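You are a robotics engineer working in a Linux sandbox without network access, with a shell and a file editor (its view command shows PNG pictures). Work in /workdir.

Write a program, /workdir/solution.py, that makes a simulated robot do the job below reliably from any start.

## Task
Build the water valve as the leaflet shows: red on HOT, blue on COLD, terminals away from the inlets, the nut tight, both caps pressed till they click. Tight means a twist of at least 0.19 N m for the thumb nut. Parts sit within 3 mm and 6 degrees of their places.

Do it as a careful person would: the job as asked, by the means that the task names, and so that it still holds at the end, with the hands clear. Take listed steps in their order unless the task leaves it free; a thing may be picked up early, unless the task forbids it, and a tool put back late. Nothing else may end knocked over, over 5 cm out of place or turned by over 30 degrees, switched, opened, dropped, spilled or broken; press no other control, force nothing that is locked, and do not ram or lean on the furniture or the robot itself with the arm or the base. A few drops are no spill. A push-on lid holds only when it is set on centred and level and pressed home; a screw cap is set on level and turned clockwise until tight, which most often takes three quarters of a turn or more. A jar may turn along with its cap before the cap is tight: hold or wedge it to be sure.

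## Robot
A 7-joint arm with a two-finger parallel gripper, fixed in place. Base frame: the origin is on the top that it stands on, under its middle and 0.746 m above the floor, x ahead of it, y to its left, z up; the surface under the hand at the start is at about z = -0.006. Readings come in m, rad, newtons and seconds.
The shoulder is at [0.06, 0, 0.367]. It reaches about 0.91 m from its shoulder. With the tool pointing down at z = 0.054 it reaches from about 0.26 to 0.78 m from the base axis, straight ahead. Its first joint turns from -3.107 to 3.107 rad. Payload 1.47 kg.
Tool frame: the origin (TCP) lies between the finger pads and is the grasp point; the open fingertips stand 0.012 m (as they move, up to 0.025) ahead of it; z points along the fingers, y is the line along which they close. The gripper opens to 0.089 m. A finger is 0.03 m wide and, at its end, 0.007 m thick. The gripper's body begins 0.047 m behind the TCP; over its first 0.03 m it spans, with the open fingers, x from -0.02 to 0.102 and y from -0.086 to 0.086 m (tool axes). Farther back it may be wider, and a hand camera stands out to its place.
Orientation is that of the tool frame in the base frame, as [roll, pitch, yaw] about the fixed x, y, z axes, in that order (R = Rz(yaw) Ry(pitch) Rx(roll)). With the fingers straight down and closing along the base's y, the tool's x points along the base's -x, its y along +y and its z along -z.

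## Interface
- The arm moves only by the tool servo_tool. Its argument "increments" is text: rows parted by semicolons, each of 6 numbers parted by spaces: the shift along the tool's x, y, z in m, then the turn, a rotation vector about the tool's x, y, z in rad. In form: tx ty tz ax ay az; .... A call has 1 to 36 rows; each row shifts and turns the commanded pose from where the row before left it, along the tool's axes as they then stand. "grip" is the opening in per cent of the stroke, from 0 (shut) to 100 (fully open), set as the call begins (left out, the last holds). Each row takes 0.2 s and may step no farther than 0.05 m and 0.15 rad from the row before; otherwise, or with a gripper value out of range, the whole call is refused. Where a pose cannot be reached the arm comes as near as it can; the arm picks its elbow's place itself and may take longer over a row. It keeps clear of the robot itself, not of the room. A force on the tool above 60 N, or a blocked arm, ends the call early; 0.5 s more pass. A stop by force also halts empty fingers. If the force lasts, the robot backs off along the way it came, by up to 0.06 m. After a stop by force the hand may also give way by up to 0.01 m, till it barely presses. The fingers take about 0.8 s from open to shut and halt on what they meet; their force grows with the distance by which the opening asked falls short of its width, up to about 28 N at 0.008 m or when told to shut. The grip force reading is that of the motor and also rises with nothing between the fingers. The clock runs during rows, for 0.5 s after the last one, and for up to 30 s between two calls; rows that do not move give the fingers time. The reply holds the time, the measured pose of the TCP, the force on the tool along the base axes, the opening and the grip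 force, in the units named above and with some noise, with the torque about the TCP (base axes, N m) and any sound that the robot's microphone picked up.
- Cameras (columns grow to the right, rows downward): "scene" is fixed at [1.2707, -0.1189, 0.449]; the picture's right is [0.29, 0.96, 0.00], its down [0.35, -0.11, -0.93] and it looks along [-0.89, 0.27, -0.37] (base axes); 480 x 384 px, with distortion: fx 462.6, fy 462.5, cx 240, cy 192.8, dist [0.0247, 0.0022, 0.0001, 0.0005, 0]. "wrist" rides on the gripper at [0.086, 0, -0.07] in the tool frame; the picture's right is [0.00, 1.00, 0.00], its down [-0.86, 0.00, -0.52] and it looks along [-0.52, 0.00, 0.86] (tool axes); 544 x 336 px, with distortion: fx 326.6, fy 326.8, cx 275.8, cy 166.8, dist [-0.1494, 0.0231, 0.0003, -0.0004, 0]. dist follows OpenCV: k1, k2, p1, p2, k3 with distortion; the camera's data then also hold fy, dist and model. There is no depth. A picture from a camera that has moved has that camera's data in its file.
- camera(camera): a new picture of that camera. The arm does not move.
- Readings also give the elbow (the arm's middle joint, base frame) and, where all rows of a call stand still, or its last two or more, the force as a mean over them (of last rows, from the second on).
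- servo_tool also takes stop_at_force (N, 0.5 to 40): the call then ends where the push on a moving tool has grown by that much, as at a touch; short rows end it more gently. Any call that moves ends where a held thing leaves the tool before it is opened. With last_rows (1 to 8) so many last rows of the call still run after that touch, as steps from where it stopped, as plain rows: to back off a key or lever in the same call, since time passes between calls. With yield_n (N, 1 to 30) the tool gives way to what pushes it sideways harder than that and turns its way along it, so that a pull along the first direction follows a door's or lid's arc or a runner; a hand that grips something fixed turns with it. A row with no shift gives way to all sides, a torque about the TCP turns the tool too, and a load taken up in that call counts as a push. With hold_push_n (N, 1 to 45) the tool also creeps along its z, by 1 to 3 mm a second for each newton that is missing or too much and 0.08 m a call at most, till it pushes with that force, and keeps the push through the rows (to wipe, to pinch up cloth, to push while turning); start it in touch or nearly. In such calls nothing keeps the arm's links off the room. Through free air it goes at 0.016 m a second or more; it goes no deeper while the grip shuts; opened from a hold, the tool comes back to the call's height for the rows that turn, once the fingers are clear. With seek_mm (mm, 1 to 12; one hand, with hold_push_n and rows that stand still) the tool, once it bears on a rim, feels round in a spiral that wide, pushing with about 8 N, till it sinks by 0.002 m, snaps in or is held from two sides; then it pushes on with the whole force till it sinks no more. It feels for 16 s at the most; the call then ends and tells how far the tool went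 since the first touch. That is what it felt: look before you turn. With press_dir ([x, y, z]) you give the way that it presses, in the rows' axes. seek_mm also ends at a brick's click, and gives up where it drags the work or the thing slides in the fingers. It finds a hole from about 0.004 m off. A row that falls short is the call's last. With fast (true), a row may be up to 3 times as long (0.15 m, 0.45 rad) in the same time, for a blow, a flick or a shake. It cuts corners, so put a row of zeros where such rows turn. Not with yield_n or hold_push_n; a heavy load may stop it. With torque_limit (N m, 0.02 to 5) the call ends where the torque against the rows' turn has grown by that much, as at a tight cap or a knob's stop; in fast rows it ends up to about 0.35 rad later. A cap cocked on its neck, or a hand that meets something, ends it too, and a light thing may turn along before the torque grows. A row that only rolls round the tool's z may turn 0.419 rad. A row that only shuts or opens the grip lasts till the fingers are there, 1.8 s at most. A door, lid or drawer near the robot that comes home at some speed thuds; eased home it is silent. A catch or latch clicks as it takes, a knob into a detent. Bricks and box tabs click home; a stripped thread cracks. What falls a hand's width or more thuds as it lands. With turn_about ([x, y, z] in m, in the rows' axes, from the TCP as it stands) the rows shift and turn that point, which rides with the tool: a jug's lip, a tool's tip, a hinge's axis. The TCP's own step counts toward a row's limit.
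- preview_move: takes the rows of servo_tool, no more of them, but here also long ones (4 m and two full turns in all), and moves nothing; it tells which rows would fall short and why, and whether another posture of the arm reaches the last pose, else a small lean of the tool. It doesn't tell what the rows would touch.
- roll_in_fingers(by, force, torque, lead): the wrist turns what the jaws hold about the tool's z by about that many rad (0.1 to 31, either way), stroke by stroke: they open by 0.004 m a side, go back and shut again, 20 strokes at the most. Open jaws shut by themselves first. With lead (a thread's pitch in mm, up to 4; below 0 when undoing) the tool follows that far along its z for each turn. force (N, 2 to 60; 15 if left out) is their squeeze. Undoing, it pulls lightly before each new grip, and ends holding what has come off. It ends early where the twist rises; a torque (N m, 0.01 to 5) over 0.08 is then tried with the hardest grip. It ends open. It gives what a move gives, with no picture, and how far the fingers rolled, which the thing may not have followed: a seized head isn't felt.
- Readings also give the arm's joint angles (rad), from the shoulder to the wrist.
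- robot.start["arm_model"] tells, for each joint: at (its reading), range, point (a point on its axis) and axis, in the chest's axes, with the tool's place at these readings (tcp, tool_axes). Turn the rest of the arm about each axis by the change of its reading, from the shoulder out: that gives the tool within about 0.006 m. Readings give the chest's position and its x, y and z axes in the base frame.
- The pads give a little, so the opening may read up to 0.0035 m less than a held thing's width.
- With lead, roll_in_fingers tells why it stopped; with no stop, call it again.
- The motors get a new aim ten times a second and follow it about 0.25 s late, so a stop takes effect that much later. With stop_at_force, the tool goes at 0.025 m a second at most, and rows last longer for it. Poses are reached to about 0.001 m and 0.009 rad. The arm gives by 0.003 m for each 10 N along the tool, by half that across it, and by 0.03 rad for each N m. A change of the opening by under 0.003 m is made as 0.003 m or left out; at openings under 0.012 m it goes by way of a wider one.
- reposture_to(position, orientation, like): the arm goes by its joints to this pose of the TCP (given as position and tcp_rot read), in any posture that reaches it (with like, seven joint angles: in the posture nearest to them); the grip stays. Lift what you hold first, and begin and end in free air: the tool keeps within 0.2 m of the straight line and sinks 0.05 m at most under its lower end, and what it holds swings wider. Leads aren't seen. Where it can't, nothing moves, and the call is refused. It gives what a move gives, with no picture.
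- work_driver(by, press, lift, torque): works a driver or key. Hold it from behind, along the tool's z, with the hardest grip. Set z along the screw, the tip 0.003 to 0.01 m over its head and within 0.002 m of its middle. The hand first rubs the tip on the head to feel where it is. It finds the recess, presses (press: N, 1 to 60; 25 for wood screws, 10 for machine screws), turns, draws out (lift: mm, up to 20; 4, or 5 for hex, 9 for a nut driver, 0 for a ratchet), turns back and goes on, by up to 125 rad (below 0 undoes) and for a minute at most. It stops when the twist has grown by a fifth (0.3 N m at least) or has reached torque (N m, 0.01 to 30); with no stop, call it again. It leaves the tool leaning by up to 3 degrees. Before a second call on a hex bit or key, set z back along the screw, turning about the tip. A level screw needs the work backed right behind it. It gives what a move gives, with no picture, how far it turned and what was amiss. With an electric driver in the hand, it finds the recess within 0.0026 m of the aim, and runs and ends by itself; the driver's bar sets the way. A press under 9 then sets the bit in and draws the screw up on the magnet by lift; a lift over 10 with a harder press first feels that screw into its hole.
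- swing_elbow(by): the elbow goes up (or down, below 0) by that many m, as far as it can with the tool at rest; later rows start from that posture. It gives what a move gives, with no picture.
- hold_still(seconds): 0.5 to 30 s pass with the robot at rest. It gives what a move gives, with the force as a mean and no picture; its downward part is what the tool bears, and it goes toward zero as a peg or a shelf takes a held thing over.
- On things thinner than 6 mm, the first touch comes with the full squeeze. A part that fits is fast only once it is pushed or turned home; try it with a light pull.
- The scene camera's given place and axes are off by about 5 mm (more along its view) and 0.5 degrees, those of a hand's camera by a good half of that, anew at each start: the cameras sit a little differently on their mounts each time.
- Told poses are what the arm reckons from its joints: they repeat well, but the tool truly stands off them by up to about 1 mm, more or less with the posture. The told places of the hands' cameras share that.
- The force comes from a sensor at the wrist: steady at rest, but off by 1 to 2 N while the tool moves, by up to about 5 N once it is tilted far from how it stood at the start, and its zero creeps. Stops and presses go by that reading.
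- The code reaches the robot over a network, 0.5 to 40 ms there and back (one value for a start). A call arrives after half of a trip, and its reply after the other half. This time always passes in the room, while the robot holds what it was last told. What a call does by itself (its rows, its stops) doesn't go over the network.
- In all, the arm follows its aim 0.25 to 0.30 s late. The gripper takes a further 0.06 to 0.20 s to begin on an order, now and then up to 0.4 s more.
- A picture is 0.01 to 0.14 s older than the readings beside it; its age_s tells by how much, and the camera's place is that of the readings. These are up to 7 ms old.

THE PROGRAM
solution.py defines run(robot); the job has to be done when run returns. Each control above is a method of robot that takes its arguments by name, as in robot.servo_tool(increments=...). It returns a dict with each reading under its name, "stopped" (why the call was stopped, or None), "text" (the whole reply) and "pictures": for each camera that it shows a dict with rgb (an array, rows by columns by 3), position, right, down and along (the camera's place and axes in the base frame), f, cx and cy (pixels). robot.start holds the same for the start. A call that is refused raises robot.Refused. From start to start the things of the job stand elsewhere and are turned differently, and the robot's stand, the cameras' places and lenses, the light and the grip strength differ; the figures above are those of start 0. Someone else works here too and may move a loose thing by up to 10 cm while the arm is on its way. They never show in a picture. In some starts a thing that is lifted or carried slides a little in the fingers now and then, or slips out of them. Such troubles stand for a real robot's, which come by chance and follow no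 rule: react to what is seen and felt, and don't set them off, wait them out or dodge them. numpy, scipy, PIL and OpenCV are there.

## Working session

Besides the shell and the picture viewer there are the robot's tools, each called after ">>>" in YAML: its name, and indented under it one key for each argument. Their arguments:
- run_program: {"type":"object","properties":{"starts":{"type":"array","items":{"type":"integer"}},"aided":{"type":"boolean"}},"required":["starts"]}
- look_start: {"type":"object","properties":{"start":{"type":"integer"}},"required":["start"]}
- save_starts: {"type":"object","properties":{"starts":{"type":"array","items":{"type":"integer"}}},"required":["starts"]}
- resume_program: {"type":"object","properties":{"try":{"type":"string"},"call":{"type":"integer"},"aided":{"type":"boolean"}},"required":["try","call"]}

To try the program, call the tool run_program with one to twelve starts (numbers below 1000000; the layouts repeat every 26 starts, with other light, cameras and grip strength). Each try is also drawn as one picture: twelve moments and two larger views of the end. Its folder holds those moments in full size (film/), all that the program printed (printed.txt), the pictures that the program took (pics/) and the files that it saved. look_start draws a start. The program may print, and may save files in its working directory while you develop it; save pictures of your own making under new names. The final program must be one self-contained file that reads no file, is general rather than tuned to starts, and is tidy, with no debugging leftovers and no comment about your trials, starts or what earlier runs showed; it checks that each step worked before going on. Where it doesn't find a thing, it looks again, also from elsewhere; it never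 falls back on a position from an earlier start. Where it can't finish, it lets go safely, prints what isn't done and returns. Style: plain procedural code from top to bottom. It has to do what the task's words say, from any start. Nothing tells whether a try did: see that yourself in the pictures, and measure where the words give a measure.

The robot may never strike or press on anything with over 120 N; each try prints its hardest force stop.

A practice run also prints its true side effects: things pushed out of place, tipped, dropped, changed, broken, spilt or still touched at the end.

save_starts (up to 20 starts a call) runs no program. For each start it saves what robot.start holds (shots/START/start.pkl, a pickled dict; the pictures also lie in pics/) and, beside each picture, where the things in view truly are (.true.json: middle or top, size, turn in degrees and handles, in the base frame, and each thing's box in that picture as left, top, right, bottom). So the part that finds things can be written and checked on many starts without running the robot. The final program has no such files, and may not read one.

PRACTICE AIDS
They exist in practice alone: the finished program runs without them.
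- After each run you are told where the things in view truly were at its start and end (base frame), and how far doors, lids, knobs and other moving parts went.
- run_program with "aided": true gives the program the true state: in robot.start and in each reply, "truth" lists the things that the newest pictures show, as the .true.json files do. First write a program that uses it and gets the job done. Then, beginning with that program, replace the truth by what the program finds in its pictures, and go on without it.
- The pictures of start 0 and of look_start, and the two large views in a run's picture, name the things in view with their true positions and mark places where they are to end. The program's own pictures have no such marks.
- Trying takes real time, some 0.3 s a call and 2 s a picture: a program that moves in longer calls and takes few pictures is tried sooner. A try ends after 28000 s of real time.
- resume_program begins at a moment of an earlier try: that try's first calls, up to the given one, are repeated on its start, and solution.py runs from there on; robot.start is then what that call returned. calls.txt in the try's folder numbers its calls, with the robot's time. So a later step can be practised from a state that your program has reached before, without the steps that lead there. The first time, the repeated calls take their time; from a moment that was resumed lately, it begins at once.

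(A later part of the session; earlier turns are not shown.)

View /tmp/m.png

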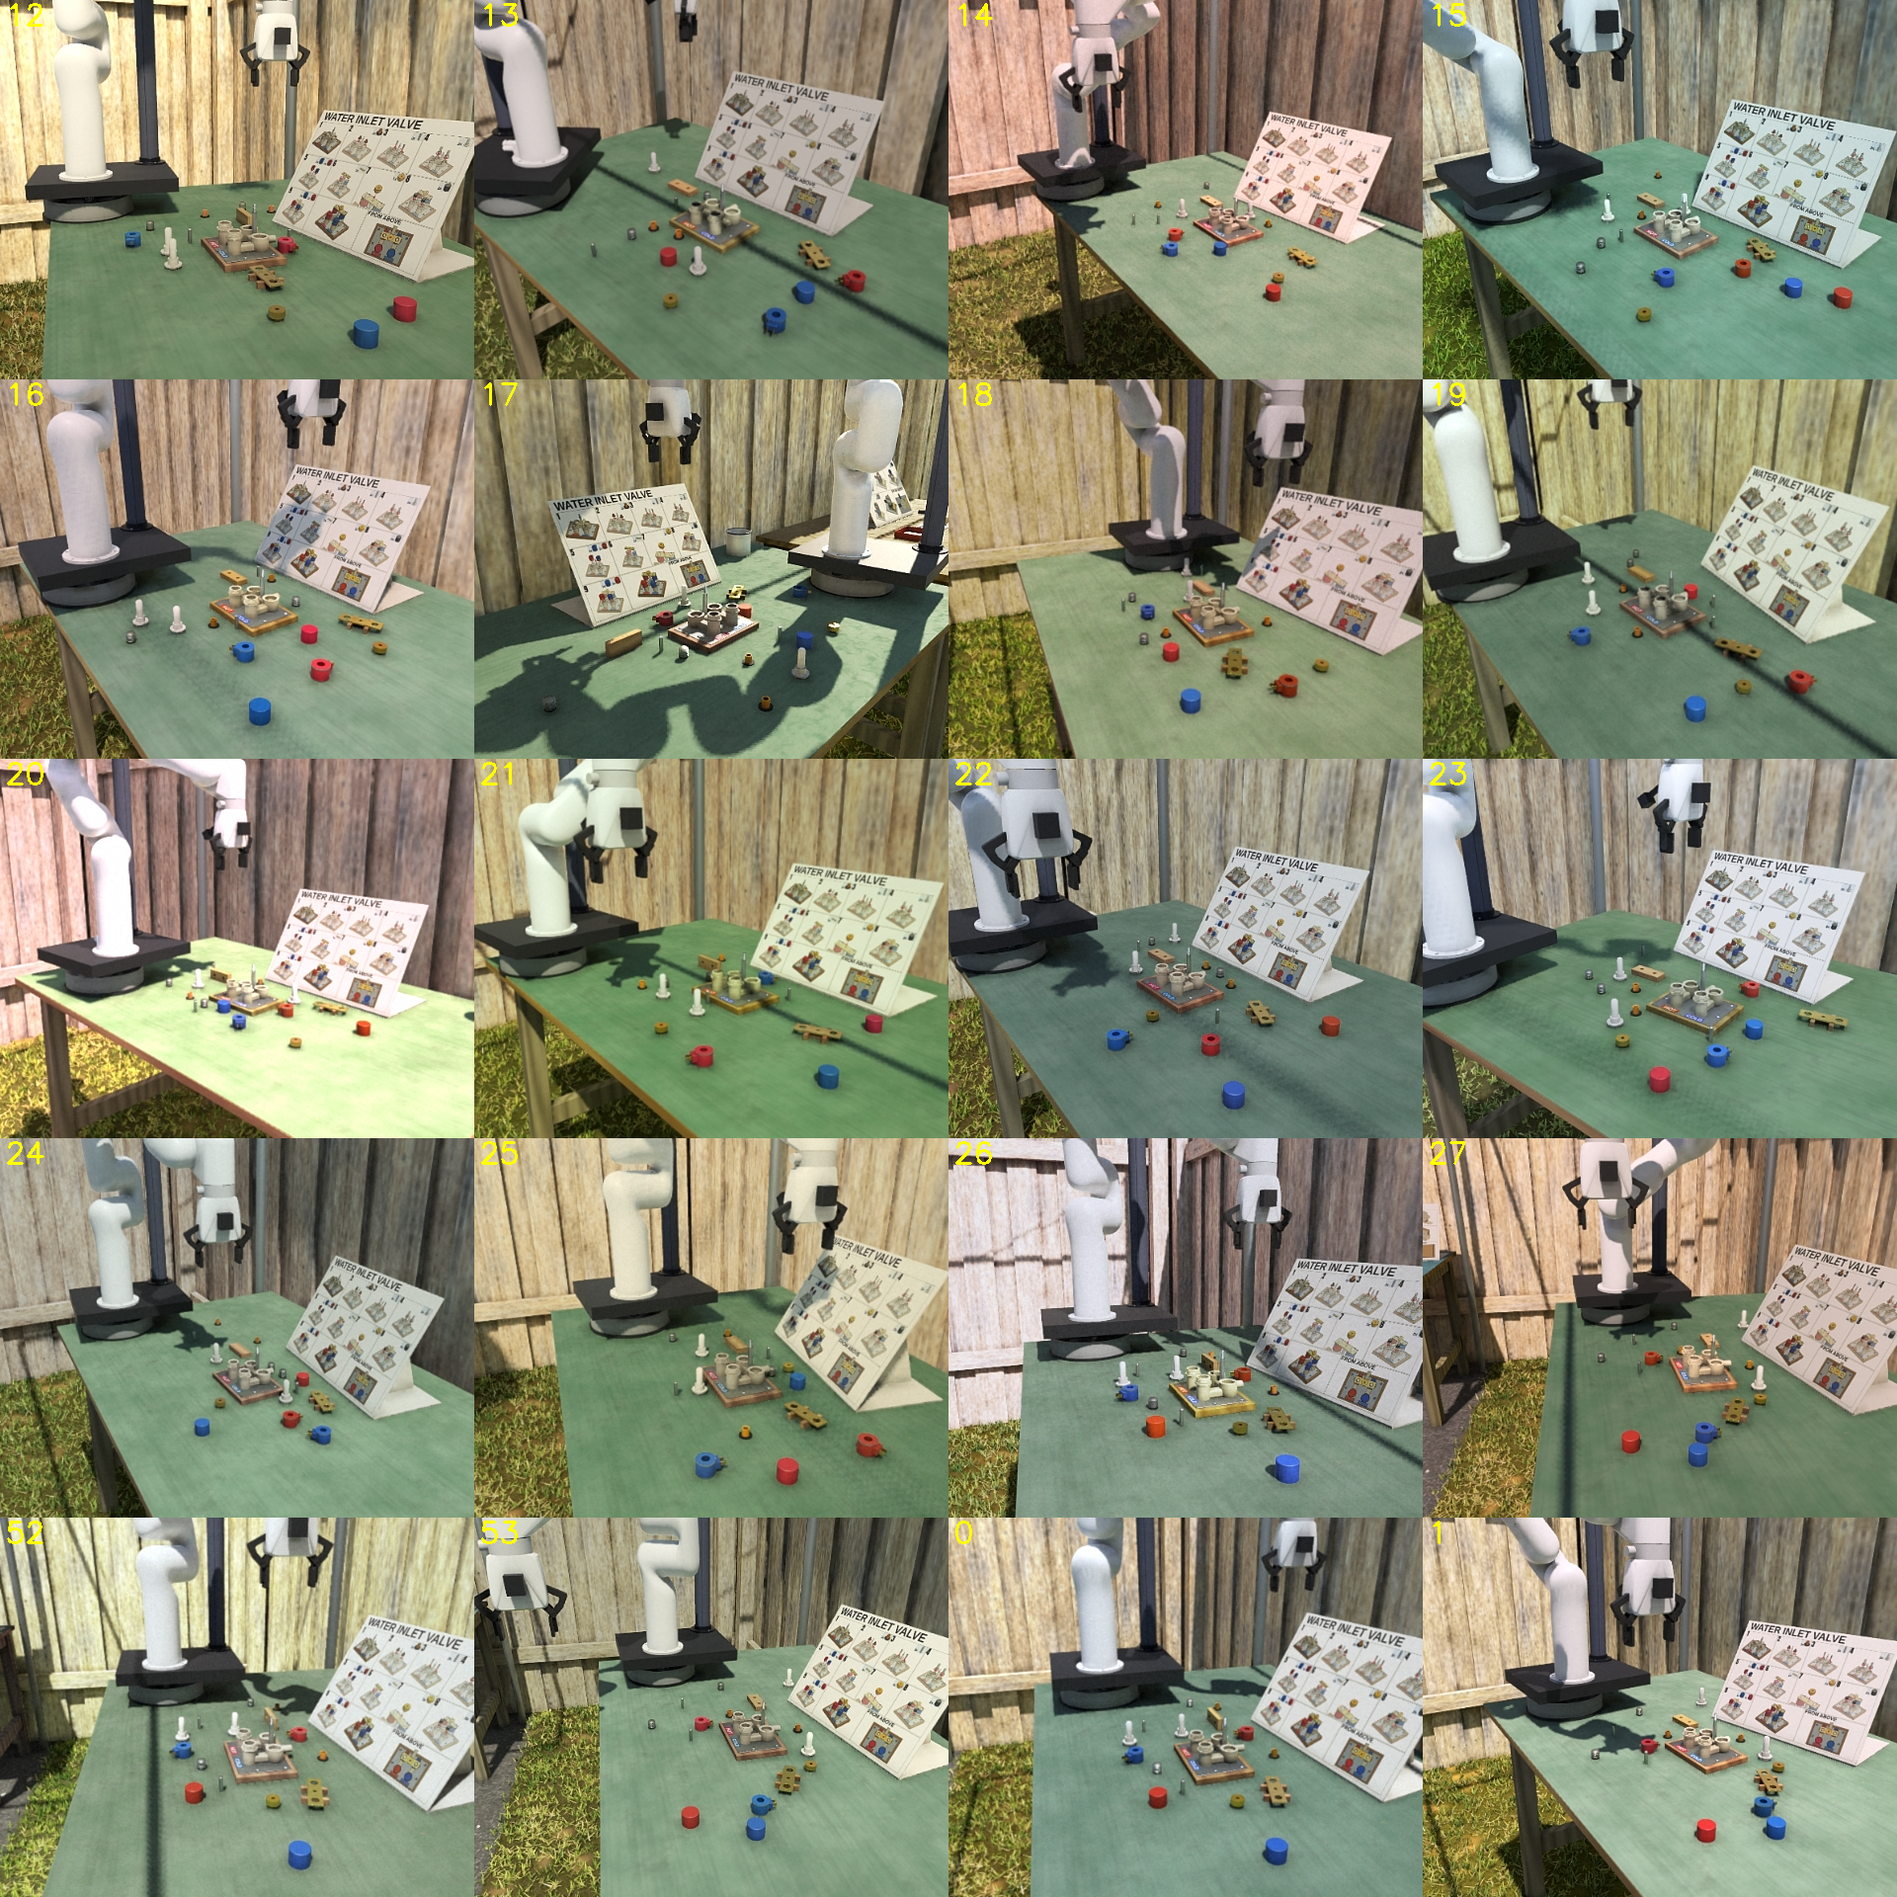

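View /workdir/runs/003_start1/pics/000_wrist.png

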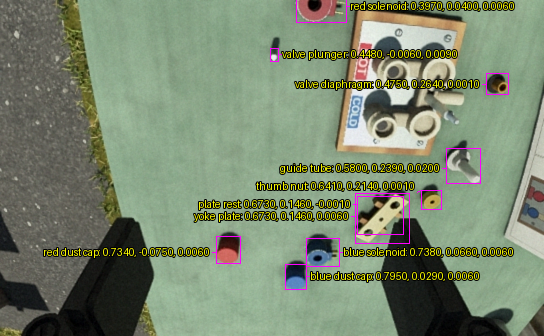

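```bash
mkdir -p /workdir/dev; cd /workdir/dev; cat > lib0.py <<'E'
import numpy as np, cv2, pickle, time
from scipy.spatial.transform import Rotation as Rot
S={}
def pose(r): return np.array(r['position'],float), Rot.from_euler('xyz',r['tcp_rot']).as_matrix()
def down(yaw,tilt=0.0):
    # camera looks toward heading yaw; tilt>0 swings the fingers toward the heading
    return Rot.from_euler('z',yaw).as_matrix()@Rot.from_euler('y',-tilt).as_matrix()@np.diag([-1.,1,-1])
def rows_to(p0,R0,p1,R1,step=0.04,turn=0.13):
    rv=Rot.from_matrix(R0.T@R1).as_rotvec()
    n=max(1,int(np.ceil(max(np.linalg.norm(p1-p0)/step,np.linalg.norm(rv)/turn))))
    out=[];R=R0
    for i in range(n):
        out.append(np.r_[R.T@(p1-p0)/n,rv/n]);R=R@Rot.from_rotvec(rv/n).as_matrix()
    return out
def txt(rows): return '; '.join(' '.join('%.6f'%v for v in r) for r in rows)
def servo(rows,**k):
    r=S['robot'].servo_tool(increments=txt(rows),**k);S['r']=r;return r
def go(p,R=None,step=0.04,turn=0.13,**k):
    p=np.array(p,float)
    while True:
        p0,R0=pose(S['r'])
        if R is None:R=R0
        rows=rows_to(p0,R0,p,R,step,turn)
        r=servo(rows[:36],**k)
        if len(rows)<=36 or r['stopped']:break
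    p1,R1=pose(r)
    print('go',p.round(4),'err',((p1-p)*1000).round(1),Rot.from_matrix(R.T@R1).as_rotvec().round(4),'F',r['contact_force'],'w',r['width'],r['stopped'],'t',r['time_s'])
    return r
LOG=[]
def snap(tag='',cam='wrist'):
    r=S['robot'].camera(camera=cam)
    if 'position' in r:S['r']=r
    LOG.append((tag,r));return r
def dump(): pickle.dump(LOG,open('log.pkl','wb'))
def view(target,yaw,tilt,dist,**k):
    R=down(yaw,tilt)
    al=R@np.array([-0.5161,0,0.8566])
    cam=np.array(target)-al*dist
    return go(cam-R@np.array([0.086,0,-0.07]),R,**k)
E
cat > e1.py <<'E'
def run(robot):
    S['robot']=robot;S['r']=robot.start
    print([m for m in dir(robot) if not m.startswith('_')])
    t=time.time()
    r=go([0.3,0.2,0.33]);print(r.keys(),r['text'],r['pictures'].keys(),time.time()-t)
    r=snap('a');print(r.keys(),r['text'],time.time()-t)
    print(robot.preview_move(increments='-0.6 0 0.3 0 0 0'))
    for i in range(3):
        r=servo([np.zeros(6)]);print(r['position'],r['tcp_rot'])
    y=np.radians(100)
    c=np.array([0.481,0.479,0.0]);ex=np.array([np.cos(y-np.pi/2),np.sin(y-np.pi/2),0]);ey=np.array([np.cos(y),np.sin(y),0])
    go([0.4,0.2,0.3],down(y))
    for h,d in((0.19,0.0),(0.08,-0.06)):
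        for a in(-0.13,0,0.13):
            view(c+ex*a+ey*d+[0,0,h],y,np.radians(25),0.215);snap('leaf')
    go([0.45,0.2,0.25],down(y))
    for yaw in(90,45,0,-45,-90):
        view([0.458,0.18,0.03],np.radians(yaw),0,0.25);snap('body')
    snap('s','scene')
    dump()
E
cat lib0.py e1.py > ../solution.py
```

```text
(no output)
```

>>> run_program:
  starts: [0]
  aided: true

```text
start 0: the program ran to its end; ended at 22 s after 31 calls; force stops 0; side effects: none; picture: runs/004_start0/film.png
truly, at the start (base frame, m): valve diaphragm middle [0.486, 0.316, 0.003], turned 51.0 degrees; valve plunger middle [0.576, 0.085, 0.01], turned 16.0 degrees; guide tube middle [0.335, 0.028, 0.022], turned -30.0 degrees; red solenoid middle [0.383, 0.289, 0.007], turned 160.0 degrees; inlet screen middle [0.147, 0.229, 0.005], turned 169.0 degrees; valve diaphragm middle [0.189, 0.295, 0.003], turned -28.0 degrees; valve plunger middle [0.281, 0.072, 0.01], turned -88.0 degrees; guide tube middle [0.328, 0.154, 0.022], turned 80.0 degrees; blue solenoid middle [0.424, 0.019, 0.007], turned -159.0 degrees; inlet screen middle [0.483, 0.058, 0.005], turned -36.0 degrees; yoke plate middle [0.627, 0.247, 0.008], turned -17.0 degrees; red dust cap middle [0.593, 0.034, 0.007], turned -166.0 degrees; blue dust cap middle [0.783, 0.169, 0.007], turned -88.0 degrees; thumb nut middle [0.64, 0.167, 0.003], turned 118.0 degrees; leaflet middle [0.481, 0.479, 0.127], turned 10.0 degrees; plunger holder middle [0.287, 0.252, 0.01], turned 0.0 degrees
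truly, at the end (base frame, m): valve diaphragm middle [0.486, 0.316, 0.003], turned 51.0 degrees; valve plunger middle [0.576, 0.085, 0.01], turned 16.0 degrees; guide tube middle [0.335, 0.028, 0.022], turned -30.0 degrees; red solenoid middle [0.383, 0.289, 0.007], turned 160.0 degrees; inlet screen middle [0.147, 0.229, 0.005], turned 169.0 degrees; valve diaphragm middle [0.189, 0.295, 0.003], turned -28.0 degrees; valve plunger middle [0.281, 0.072, 0.01], turned -88.0 degrees; guide tube middle [0.328, 0.154, 0.022], turned 80.0 degrees; blue solenoid middle [0.424, 0.019, 0.007], turned -159.0 degrees; inlet screen middle [0.483, 0.058, 0.005], turned -36.0 degrees; yoke plate middle [0.627, 0.247, 0.008], turned -17.0 degrees; red dust cap middle [0.593, 0.034, 0.007], turned -166.0 degrees; blue dust cap middle [0.783, 0.169, 0.007], turned -88.0 degrees; thumb nut middle [0.64, 0.167, 0.003], turned 118.0 degrees; plunger holder middle [0.287, 0.252, 0.01], turned 0.0 degrees; plate rest middle [0.627, 0.247, 0.0], turned -17.0 degrees
0.017]}, {'name': 'yoke plate', 'centre': [0.627, 0.247, 0.008], 'size': [0.088, 0.026, 0.003], 'yaw': -17.0, 'tilt': 0, 'foot_top_z': [0.006, 0.009]}, {'name': 'red dust cap', 'centre': [0.593, 0.034, 0.007], 'size': [0.032, 0.032, 0.026], 'yaw': -166.0, 'tilt': 0, 'foot_top_z': [-0.006, 0.02]}, {'name': 'blue dust cap', 'centre': [0.783, 0.169, 0.007], 'size': [0.032, 0.032, 0.026], 'yaw': -88.0, 'tilt': 0, 'foot_top_z': [-0.006, 0.02]}, {'name': 'thumb nut', 'centre': [0.64, 0.167, 0.003], 'size': [0.025, 0.025, 0.017], 'yaw': 118.0, 'tilt': 0, 'foot_top_z': [-0.006, 0.011]}, {'name': 'plunger holder', 'centre': [0.287, 0.252, 0.01], 'size': [0.08, 0.032, 0.014], 'yaw': 0.0, 'tilt': 90, 'foot_top_z': [-0.006, 0.026]}, {'name':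 'leaflet', 'centre': [0.481, 0.479, 0.127], 'size': [0.42, 0.193, 0.265], 'yaw': 10.0, 'tilt': 0, 'foot_top_z': [-0.006, 0.26]}], 'pictures': {}}
[0.2996, 0.2, 0.3304] [3.141, 0.0, -3.141]
[0.2996, 0.2, 0.3303] [3.141, 0.0, -3.141]
[0.2996, 0.2, 0.3303] [3.141, 0.0, -3.141]
go [0.4 0.2 0.3] err [-10.7  -0.9   4.6] [ 0.0018 -0.0018  0.1887] F [-0.4, 0.1, 0.0] w 0.0888 None t 8.4
go [0.3653 0.3866 0.2829] err [  19.9 -167.2   19.4] [0.0415 0.3961 0.1781] F [-0.2, -0.1, -0.4] w 0.0888 None t 9.9
go [0.4933 0.4092 0.2829] err [-107.8 -185.5   19.3] [0.0385 0.3909 0.1766] F [-0.6, -0.7, -0.1] w 0.0888 None t 10.6
go [0.6213 0.4318 0.2829] err [-234.2 -206.1   19.2] [0.0317 0.3782 0.1777] F [-0.2, 0.0, -0.1] w 0.0888 None t 11.3
go [0.3757 0.3275 0.1729] err [ 10.5 -99.  126.5] [0.0314 0.3812 0.1779] F [-0.3, -0.1, -0.1] w 0.0888 None t 12.1
go [0.5037 0.3501 0.1729] err [-116.7 -119.7  125.4] [0.0297 0.3686 0.1871] F [0.2, -0.4, -0.1] w 0.0888 None t 12.8
go [0.6318 0.3727 0.1729] err [-244.5 -140.2  124.2] [0.0298 0.3676 0.1871] F [-0.3, -0.3, -0.4] w 0.0888 None t 13.5
go [0.45 0.2  0.25] err [-62.7  32.4  47.1] [-0.0113 -0.0675  0.1881] F [-0.4, -0.4, -0.4] w 0.0888 None t 14.2
go [0.458  0.137  0.1742] err [-70.7  93.8 121.8] [-0.0171 -0.0661  0.0136] F [-0.5, 0.1, -0.3] w 0.0888 None t 15.0
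go [0.4276 0.1496 0.1742] err [-0.3 -1.  -0.2] [0.0106 0.005  0.0068] F [-0.2, 0.2, 0.1] w 0.0888 None t 16.7
go [0.415  0.18   0.1742] err [0.5 0.2 0.7] [-0.0036  0.002  -0.0016] F [0.0, -0.4, -0.3] w 0.0888 None t 18.6
go [0.4276 0.2104 0.1742] err [-0.4  0.4  0.3] [-0.0006  0.     -0.0018] F [-0.1, -0.1, 0.1] w 0.0888 None t 20.5
go [0.458  0.223  0.1742] err [ 0.7 -0.4 -0.7] [-0.0006  0.     -0.0002] F [0.5, -0.4, 0.0] w 0.0888 None t 22.4
```

```bash
cd /workdir/runs/004_start0; ls . pics film; cut -c1-1200 printed.txt | head -60; cut -c1-400 calls.txt; python3 -c "
import pickle
for t,r in pickle.load(open('log.pkl','rb')): print(t,r.get('joint angles'))"
```

```text
.:
calls.txt
film
film.png
log.pkl
pics
printed.txt
solution.py

film:
00_0s.png
01_0s.png
02_8s.png
03_8s.png
04_14s.png
05_14s.png
06_19s.png
07_19s.png
08_22s.png
09_22s.png
10_22s.png
11_22s.png

pics:
000_scene.json
000_scene.png
000_wrist.json
000_wrist.png
002_wrist.json
002_wrist.png
010_wrist.json
010_wrist.png
012_wrist.json
012_wrist.png
014_wrist.json
014_wrist.png
016_wrist.json
016_wrist.png
018_wrist.json
018_wrist.png
021_wrist.json
021_wrist.png
024_wrist.json
024_wrist.png
026_wrist.json
026_wrist.png
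029_wrist.json
029_wrist.png
031_wrist.json
031_wrist.png
033_wrist.json
033_wrist.png
034_scene.json
034_scene.png
['Refused', 'start']
go [0.3  0.2  0.33] err [-0.4 -0.6  0.2] [-0.001 -0.     0.   ] F [0.1, 0.1, 0.1] w 0.0888 None t 2.3
dict_keys(['stopped', 'text', 'time_s', 'position', 'tcp_rot', 'contact_force', 'torque', 'width', 'grasp_force', 'joint angles', 'elbow', "joints allow a turn about the tool's z of", 'chest position', 'chest axes', 'truth', 'pictures']) time_s: 2.3
position: [0.2996, 0.1994, 0.3302]
tcp_rot: [3.14, 0.0, -3.141]
contact_force: [0.1, 0.1, 0.1]
torque: [-0.01, 0.02, 0.01]
width: 0.0888
grasp_force: 0.1
joint angles: [0.89, -0.562, -0.169, 2.536, -0.098, 1.161, -2.358]
elbow: [-0.0041, -0.0929, 0.643]
joints allow a turn about the tool's z of: [5.411, -1.92]
chest position: [-0.0, 0.0, 0.367]
chest axes: [[1.0, -0.0001, 0.0], [0.0001, 1.0, 0.0], [0.0, 0.0, 1.0]] dict_keys([]) 1.3387393951416016
dict_keys(['stopped', 'text', 'taken', 'truth', 'pictures']) taken 1.780984878540039
{'stopped': None, 'text': 'would fall short: row 1 (row 1: the arm is stretched; short by 0.16 m and 0.0 rad; no clear posture reaches the last pose from here)', 'would fall short': 'row 1 (row 1: the arm is stretched; short by 0.16 m and 0.0 rad; no clear posture reaches the last pose from here)', 'truth': [{'name': 'valve diaphragm', 'centre': [0.486, 0.316, 0.003], 'size': [0.024, 0.024, 0.017], 'yaw': 51.0, 'tilt': 0, 'foot_top_z': [-0.006, 0.011]}, {'name': 'valve plunger', 'centre': [0.576, 0.085, 0.01], 'size': [0.008, 0.008, 0.032], 'yaw': 16.0, 'tilt': 0, 'foot_top_z': [-0.006, 0.026]}, {'name': 'guide tube', 'centre': [0.335, 0.028, 0.022], 'size': [0.032, 0.032, 0.055], 'yaw': -30.0, 'tilt': 0, 'foot_top_z': [-0.006, 0.049]}, {'name': 'red solenoid', 'centre':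 [0.383, 0.289, 0.007], 'size': [0.032, 0.047, 0.026], 'yaw': 160.0, 'tilt': 0, 'foot_top_z': [-0.006, 0.02]}, {'name': 'inlet screen', 'centre': [0.147, 0.229, 0.005], 'size': [0.019, 0.019, 0.022], 'yaw': 169.0, 'tilt': 0, 'foot_top_z': [-0.006, 0.017]}, {'name': 'valve diaphragm', 'centre': [0.189, 0.295, 0.003], 'size': [0.024, 0.024, 0.017], 'yaw': -28.0, 'tilt': 0, 'foot_top_z': [-0.006, 0.011]}, {'name': 'val
[0.2996, 0.2, 0.3304] [3.141, 0.0, -3.141]
[0.2996, 0.2, 0.3303] [3.141, 0.0, -3.141]
[0.2996, 0.2, 0.3303] [3.141, 0.0, -3.141]
go [0.4 0.2 0.3] err [-10.7  -0.9   4.6] [ 0.0018 -0.0018  0.1887] F [-0.4, 0.1, 0.0] w 0.0888 None t 8.4
go [0.3653 0.3866 0.2829] err [  19.9 -167.2   19.4] [0.0415 0.3961 0.1781] F [-0.2, -0.1, -0.4] w 0.0888 None t 9.9
go [0.4933 0.4092 0.2829] err [-107.8 -185.5   19.3] [0.0385 0.3909 0.1766] F [-0.6, -0.7, -0.1] w 0.0888 None t 10.6
go [0.6213 0.4318 0.2829] err [-234.2 -206.1   19.2] [0.0317 0.3782 0.1777] F [-0.2, 0.0, -0.1] w 0.0888 None t 11.3
go [0.3757 0.3275 0.1729] err [ 10.5 -99.  126.5] [0.0314 0.3812 0.1779] F [-0.3, -0.1, -0.1] w 0.0888 None t 12.1
go [0.5037 0.3501 0.1729] err [-116.7 -119.7  125.4] [0.0297 0.3686 0.1871] F [0.2, -0.4, -0.1] w 0.0888 None t 12.8
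go [0.6318 0.3727 0.1729] err [-244.5 -140.2  124.2] [0.0298 0.3676 0.1871] F [-0.3, -0.3, -0.4] w 0.0888 None t 13.5
go [0.45 0.2  0.25] err [-62.7  32.4  47.1] [-0.0113 -0.0675  0.1881] F [-0.4, -0.4, -0.4] w 0.0888 None t 14.2
go [0.458  0.137  0.1742] err [-70.7  93.8 121.8] [-0.0171 -0.0661  0.0136] F [-0.5, 0.1, -0.3] w 0.0888 None t 15.0
go [0.4276 0.1496 0.1742] err [-0.3 -1.  -0.2] [0.0106 0.005  0.0068] F [-0.2, 0.2, 0.1] w 0.0888 None t 16.7
go [0.415  0.18   0.1742] err [0.5 0.2 0.7] [-0.0036  0.002  -0.0016] F [0.0, -0.4, -0.3] w 0.0888 None t 18.6
go [0.4276 0.2104 0.1742] err [-0.4  0.4  0.3] [-0.0006  0.     -0.0018] F [-0.1, -0.1, 0.1] w 0.0888 None t 20.5
go [0.458  0.223  0.1742] err [ 0.7 -0.4 -0.7] [-0.0006  0.     -0.0002] F [0.5, -0.4, 0.0] w 0.0888 None t 22.4
1 2.3 s servo_tool
2 2.3 s camera
3 2.3 s preview_move
4 3.0 s servo_tool
5 3.7 s servo_tool
6 4.5 s servo_tool
7 8.4 s servo_tool
8 9.9 s servo_tool
9 9.9 s camera
10 10.6 s servo_tool
11 10.6 s camera
12 11.3 s servo_tool
13 11.3 s camera
14 12.1 s servo_tool
15 12.1 s camera
16 12.8 s servo_tool
17 12.8 s camera
18 13.5 s servo_tool
19 13.5 s camera
20 14.2 s servo_tool
21 15.0 s servo_tool
22 15.0 s camera
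23 16.7 s servo_tool
24 16.7 s camera
25 18.6 s servo_tool
26 18.6 s camera
27 20.5 s servo_tool
28 20.5 s camera
29 22.4 s servo_tool
30 22.4 s camera
31 22.5 s camera
a None
leaf None
leaf None
leaf None
leaf None
leaf None
leaf None
body None
body None
body None
body None
body None
s None
```

```bash
cd /workdir/dev; cat > mont.py <<'E'
import sys,cv2,numpy as np,glob
def mont(files,out,cols=3,scale=1.0,crop=None):
    ims=[]
    for f in files:
        im=cv2.imread(f) if isinstance(f,str) else f
        if crop: im=im[crop[1]:crop[3],crop[0]:crop[2]]
        im=cv2.resize(im,None,fx=scale,fy=scale,interpolation=cv2.INTER_CUBIC)
        if isinstance(f,str): cv2.putText(im,f.split('/')[-1][:-4],(4,16),0,0.5,(0,255,255),1)
        ims.append(im)
    h=max(i.shape[0] for i in ims);w=max(i.shape[1] for i in ims)
    ims=[cv2.copyMakeBorder(i,0,h-i.shape[0],0,w-i.shape[1],0) for i in ims]
    while len(ims)%cols: ims.append(np.zeros_like(ims[0]))
    cv2.imwrite(out,np.vstack([np.hstack(ims[i:i+cols]) for i in range(0,len(ims),cols)]))
if __name__=='__main__':
    mont(sys.argv[3:],'/tmp/m.png',int(sys.argv[1]),float(sys.argv[2]))
E
python3 mont.py 2 1.8 ../runs/004_start0/pics/0{26,29,31,33}_wrist.png
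```

```text
(no output)
```

View /tmp/m.png

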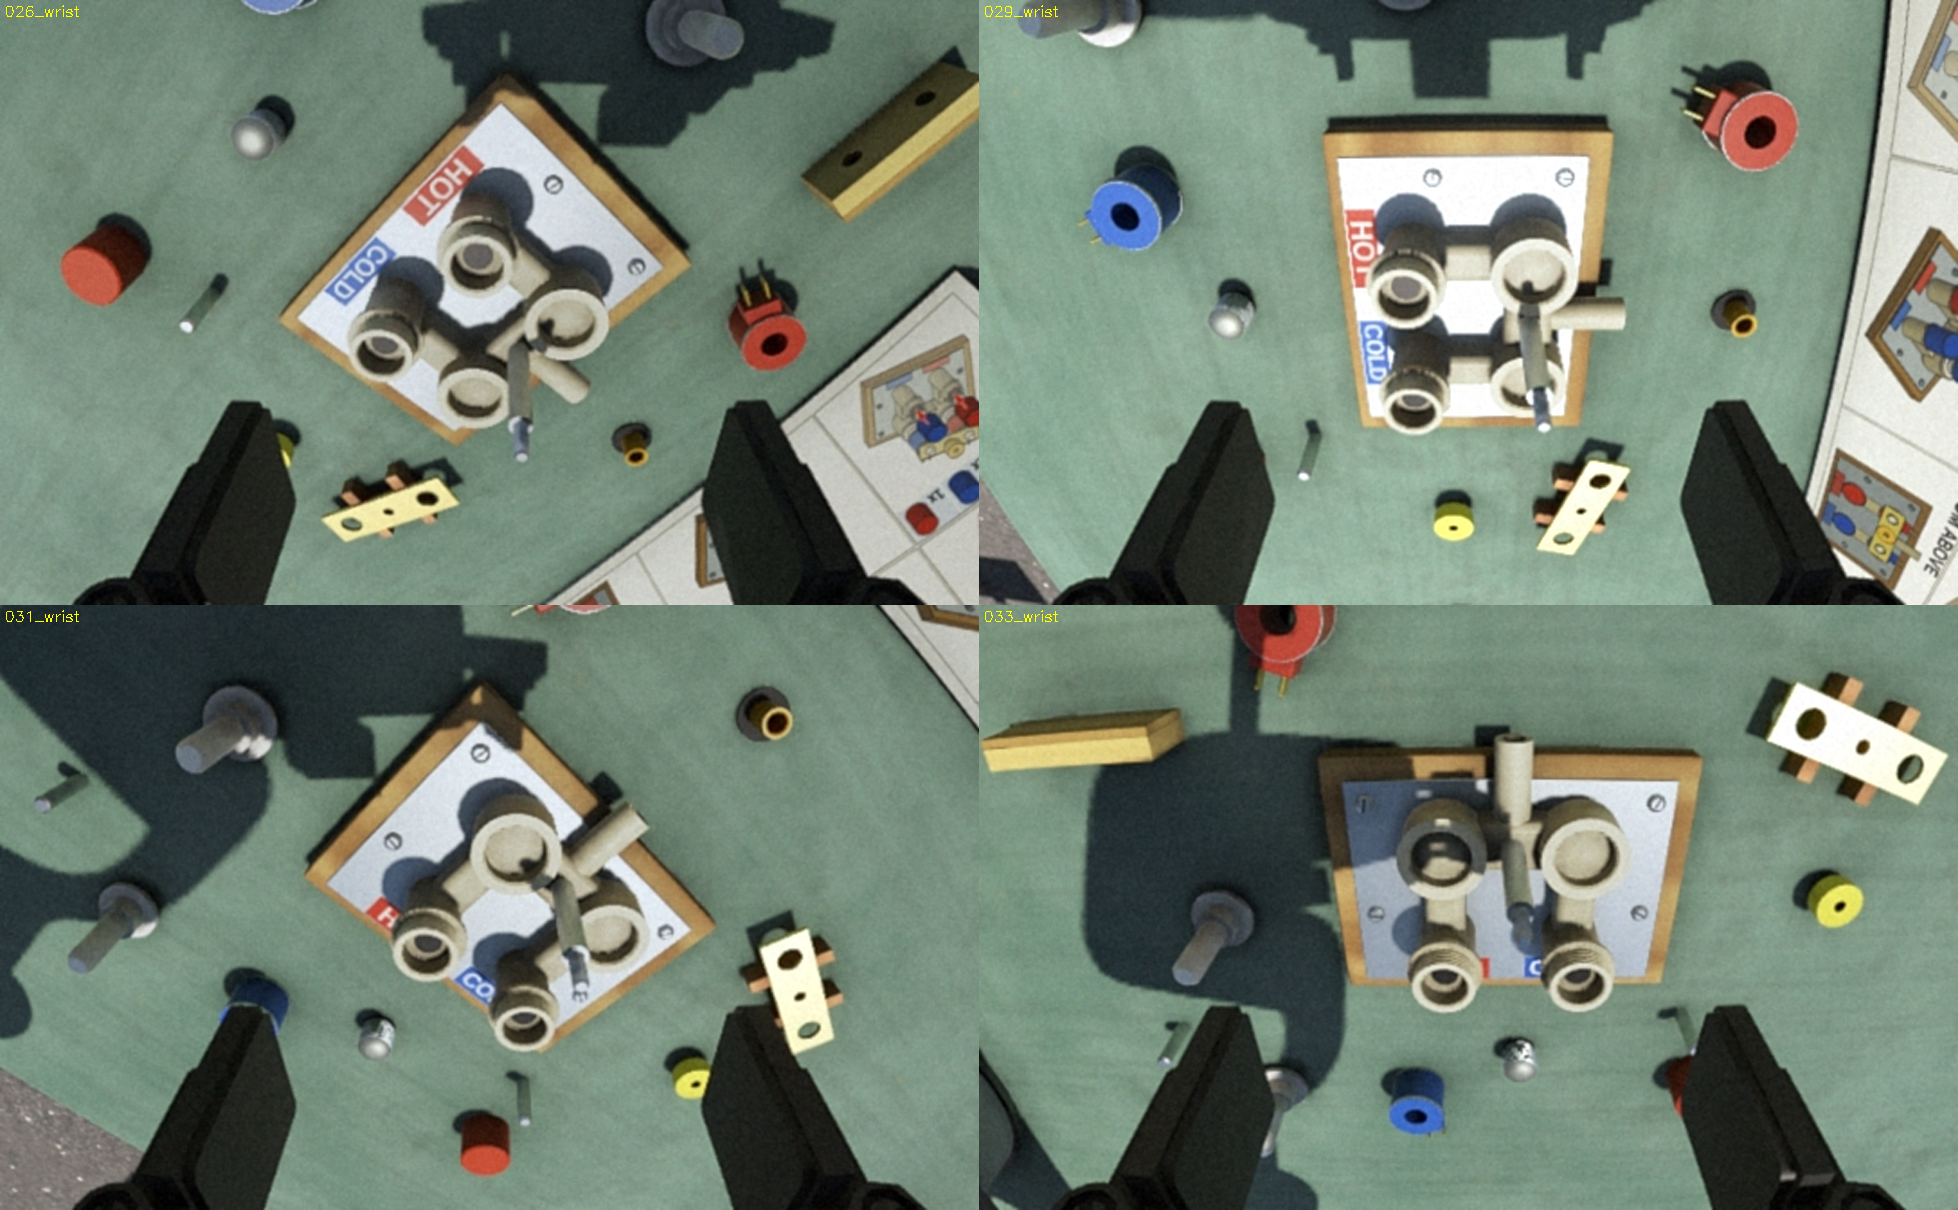

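```bash
cd /workdir/dev; cat >> lib0.py <<'E'
def wrap(a): return (a+np.pi)%(2*np.pi)-np.pi
def azim(p): return np.arctan2(p[1],p[0]-0.06)
def ht(R): return np.arctan2(-R[0,1],R[1,1]), np.arctan2(-R[2,0],-R[2,2])
def mv(p,yaw,tilt=0.0,step=0.04,**k):
    p=np.array(p,float)
    for it in range(4):
        p0,R0=pose(S['r']);y0,t0=ht(R0)
        q7=S['r']['joint angles'][6]
        rel0=-q7+wrap(y0-azim(p0)-np.pi+q7);rel1=wrap(yaw-azim(p)-np.pi)
        dy=rel1-rel0+azim(p)-azim(p0)
        n=max(1,int(np.ceil(max(np.linalg.norm(p-p0)/step,np.hypot(dy,tilt-t0)/0.12))))
        rows=[];pa,Ra=p0,R0
        for i in range(1,n+1):
            s=i/n;pb=p0+(p-p0)*s;Rb=down(y0+dy*s,t0+(tilt-t0)*s)
            rows+=rows_to(pa,Ra,pb,Rb,0.049,0.149);pa,Ra=pb,Rb
        rows.append(np.zeros(6))
        r=servo(rows[:36],**k)
        if len(rows)<=36 or r['stopped']:break
    p1,R1=pose(r)
    print('mv',p.round(4),round(yaw,2),round(tilt,2),'err',((p1-p)*1000).round(1),Rot.from_matrix(down(yaw,tilt).T@R1).as_rotvec().round(4),'F',r['contact_force'],'w',r['width'],r['stopped'],'t',r['time_s'],'q',r['joint angles'])
    return r
def view(target,yaw,tilt,dist,**k):
    R=down(yaw,tilt)
    al=R@np.array([-0.5161,0,0.8566])
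    cam=np.array(target)-al*dist
    return mv(cam-R@np.array([0.086,0,-0.07]),yaw,tilt,**k)
def snap(tag='',cam='wrist'):
    r=S['robot'].camera(camera=cam)
    LOG.append((tag,r,S['r']));return r
E
cat > e2.py <<'E'
def run(robot):
    S['robot']=robot;S['r']=robot.start
    mv([0.4,0.2,0.33],0)
    y=np.radians(100)
    c=np.array([0.481,0.479,0.0]);ex=np.array([np.cos(y-np.pi/2),np.sin(y-np.pi/2),0]);ey=np.array([np.cos(y),np.sin(y),0])
    mv([0.4,0.2,0.3],y)
    for h,d in((0.19,0.0),(0.08,-0.06)):
        for a in(-0.12,0,0.12):
            view(c+ex*a+ey*d+[0,0,h],y,np.radians(25),0.19);snap('leaf')
    mv([0.45,0.2,0.25],y)
    for yaw in(90,150,210,270,330):
        view([0.458,0.18,0.04],np.radians(yaw),0,0.21);snap('body')
    for yaw in(330,270,210,150,90):
        view([0.458,0.18,0.04],np.radians(yaw),np.radians(-25),0.2);snap('body')
    for yaw in(90,135,180):
        view([0.458,0.18,0.06],np.radians(yaw),np.radians(30),0.2);snap('body')
    mv([0.45,0.2,0.25],np.pi)
    for n,c in (('dia',[0.189,0.295,0.003]),('scr',[0.483,0.058,0.005]),('sol',[0.424,0.019,0.007]),('tube',[0.335,0.028,0.035]),('plu',[0.576,0.085,0.01]),('cap',[0.593,0.034,0.007]),('nut',[0.64,0.167,0.003]),('yoke',[0.627,0.247,0.008])):
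        a=azim(c)+np.pi
        for yaw,tilt,d in((a-1.2,0,0.15),(a,-0.4,0.16),(a+1.2,0,0.15),(a+1.57,0.55,0.17)):
            view(c,yaw,tilt,d);snap(n)
        mv(np.array(c)+[0,0,0.16],a)
    snap('s','scene')
    dump()
E
cat lib0.py e2.py > ../solution.py
```

```text
(no output)
```

>>> run_program:
  starts: [0]
  aided: true

```text
start 0: the program ran to its end; ended at 160 s after 119 calls; force stops 0; side effects: none; picture: runs/005_start0/film.png
truly, at the start (base frame, m): valve diaphragm middle [0.486, 0.316, 0.003], turned 51.0 degrees; valve plunger middle [0.576, 0.085, 0.01], turned 16.0 degrees; guide tube middle [0.335, 0.028, 0.022], turned -30.0 degrees; red solenoid middle [0.383, 0.289, 0.007], turned 160.0 degrees; inlet screen middle [0.147, 0.229, 0.005], turned 169.0 degrees; valve diaphragm middle [0.189, 0.295, 0.003], turned -28.0 degrees; valve plunger middle [0.281, 0.072, 0.01], turned -88.0 degrees; guide tube middle [0.328, 0.154, 0.022], turned 80.0 degrees; blue solenoid middle [0.424, 0.019, 0.007], turned -159.0 degrees; inlet screen middle [0.483, 0.058, 0.005], turned -36.0 degrees; yoke plate middle [0.627, 0.247, 0.008], turned -17.0 degrees; red dust cap middle [0.593, 0.034, 0.007], turned -166.0 degrees; blue dust cap middle [0.783, 0.169, 0.007], turned -88.0 degrees; thumb nut middle [0.64, 0.167, 0.003], turned 118.0 degrees; leaflet middle [0.481, 0.479, 0.127], turned 10.0 degrees; plunger holder middle [0.287, 0.252, 0.01], turned 0.0 degrees
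truly, at the end (base frame, m): valve diaphragm middle [0.486, 0.316, 0.003], turned 51.0 degrees; valve plunger middle [0.576, 0.085, 0.01], turned 16.0 degrees; guide tube middle [0.335, 0.028, 0.022], turned -30.0 degrees; red solenoid middle [0.383, 0.289, 0.007], turned 160.0 degrees; valve plunger middle [0.281, 0.072, 0.01], turned -88.0 degrees; guide tube middle [0.328, 0.154, 0.022], turned 80.0 degrees; blue solenoid middle [0.424, 0.019, 0.007], turned -159.0 degrees; inlet screen middle [0.483, 0.058, 0.005], turned -36.0 degrees; yoke plate middle [0.627, 0.247, 0.008], turned -17.0 degrees; red dust cap middle [0.593, 0.034, 0.007], turned -166.0 degrees; blue dust cap middle [0.783, 0.169, 0.007], turned -88.0 degrees; thumb nut middle [0.64, 0.167, 0.003], turned 118.0 degrees; plate rest middle [0.627, 0.247, 0.0], turned -17.0 degrees; leaflet middle [0.481, 0.479, 0.127], turned 10.0 degrees
1 -0.4 err [ 0.3  0.1 -0.1] [ 0.0013 -0.     -0.0021] F [-0.4, -0.5, 0.3] w 0.0888 None t 146.6 q [0.972, 1.508, -1.377, 2.049, -1.152, -1.22, 1.895]
mv [0.5904 0.0258 0.0655] 4.41 0 err [-0.8  0.1 -0.5] [-0.0006  0.001  -0.0013] F [-0.2, 0.1, -0.1] w 0.0888 None t 149.5 q [0.579, 1.511, -1.328, 1.232, -1.71, -1.363, 1.244]
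mv [0.5904 0.0749 0.0706] 4.78 0.55 err [0.4 0.3 0.4] [-0.0026 -0.001   0.0049] F [-0.5, -0.1, 0.3] w 0.0888 None t 151.5 q [0.71, 1.712, -1.573, 0.764, -2.025, -1.417, 1.524]
mv [0.593 0.034 0.167] 3.21 0.0 err [ -2.7  36.5 -88.3] [-0.3677 -0.4176 -1.4123] F [-0.1, -0.3, -0.1] w 0.0888 None t 152.5 q [0.506, 1.716, -1.676, 0.431, -1.92, -1.56, 1.733]
mv [0.6348 0.1738 0.0615] 2.22 0 err [ -45.5 -102.7   17. ] [-0.6138 -0.2319 -2.3552] F [-0.2, -0.1, -0.2] w 0.0888 None t 153.3 q [0.51, 1.717, -1.677, 0.44, -1.918, -1.562, 1.737]
mv [0.6119 0.1589 0.0634] 3.42 -0.4 err [-23.2 -86.6  15.3] [-0.0611 -0.7776 -1.2299] F [-0.1, 0.0, -0.2] w 0.0888 None t 154.0 q [0.506, 1.71, -1.663, 0.442, -1.913, -1.566, 1.754]
mv [0.6392 0.1585 0.0615] 4.62 0 err [-49.9 -82.8  16.6] [ 0.0016 -0.466   0.0053] F [-0.1, -0.1, 0.0] w 0.0888 None t 154.7 q [0.524, 1.728, -1.751, 0.494, -1.799, -1.581, 1.714]
mv [0.6287 0.2064 0.0666] 4.99 0.55 err [ -39.4 -127.2   11.7] [0.1752 0.0828 0.3176] F [-0.6, 0.4, 0.0] w 0.0888 None t 155.5 q [0.548, 1.751, -1.827, 0.543, -1.723, -1.597, 1.681]
mv [0.64  0.167 0.163] 3.42 0.0 err [-51.  -87.1 -82.1] [-0.2805 -0.4048 -1.1749] F [0.0, -0.5, 0.2] w 0.0888 None t 156.2 q [0.546, 1.775, -1.93, 0.557, -1.621, -1.632, 1.676]
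mv [0.621  0.2531 0.0665] 2.35 0 err [ -32.3 -172.6   13.9] [-0.5121 -0.2398 -2.2042] F [-0.3, -0.2, 0.1] w 0.0888 None t 156.9 q [0.513, 1.768, -1.955, 0.496, -1.592, -1.642, 1.721]
mv [0.6002 0.2353 0.0684] 3.55 -0.4 err [ -12.5 -152.    11.2] [-0.0272 -0.7609 -1.056 ] F [-0.1, -0.1, 0.0] w 0.0888 None t 157.7 q [0.508, 1.765, -1.948, 0.485, -1.585, -1.644, 1.747]
mv [0.6273 0.2384 0.0665] 4.75 0 err [ -39.  -145.5   13.2] [ 0.0294 -0.4134  0.1605] F [-0.1, -0.3, 0.0] w 0.0888 None t 158.5 q [0.508, 1.752, -1.934, 0.468, -1.573, -1.641, 1.752]
mv [0.6107 0.2846 0.0716] 5.12 0.55 err [ -22.8 -188.     8.3] [0.2343 0.1317 0.4586] F [-0.4, -0.1, 0.0] w 0.0888 None t 159.2 q [0.473, 1.735, -1.939, 0.374, -1.574, -1.637, 1.792]
mv [0.627 0.247 0.168] 3.55 0.0 err [ -39.5 -149.2  -86.7] [-0.2211 -0.3702 -1.0311] F [0.1, -0.3, -0.3] w 0.0888 None t 159.9 q [0.487, 1.738, -1.937, 0.403, -1.574, -1.642, 1.785]
```

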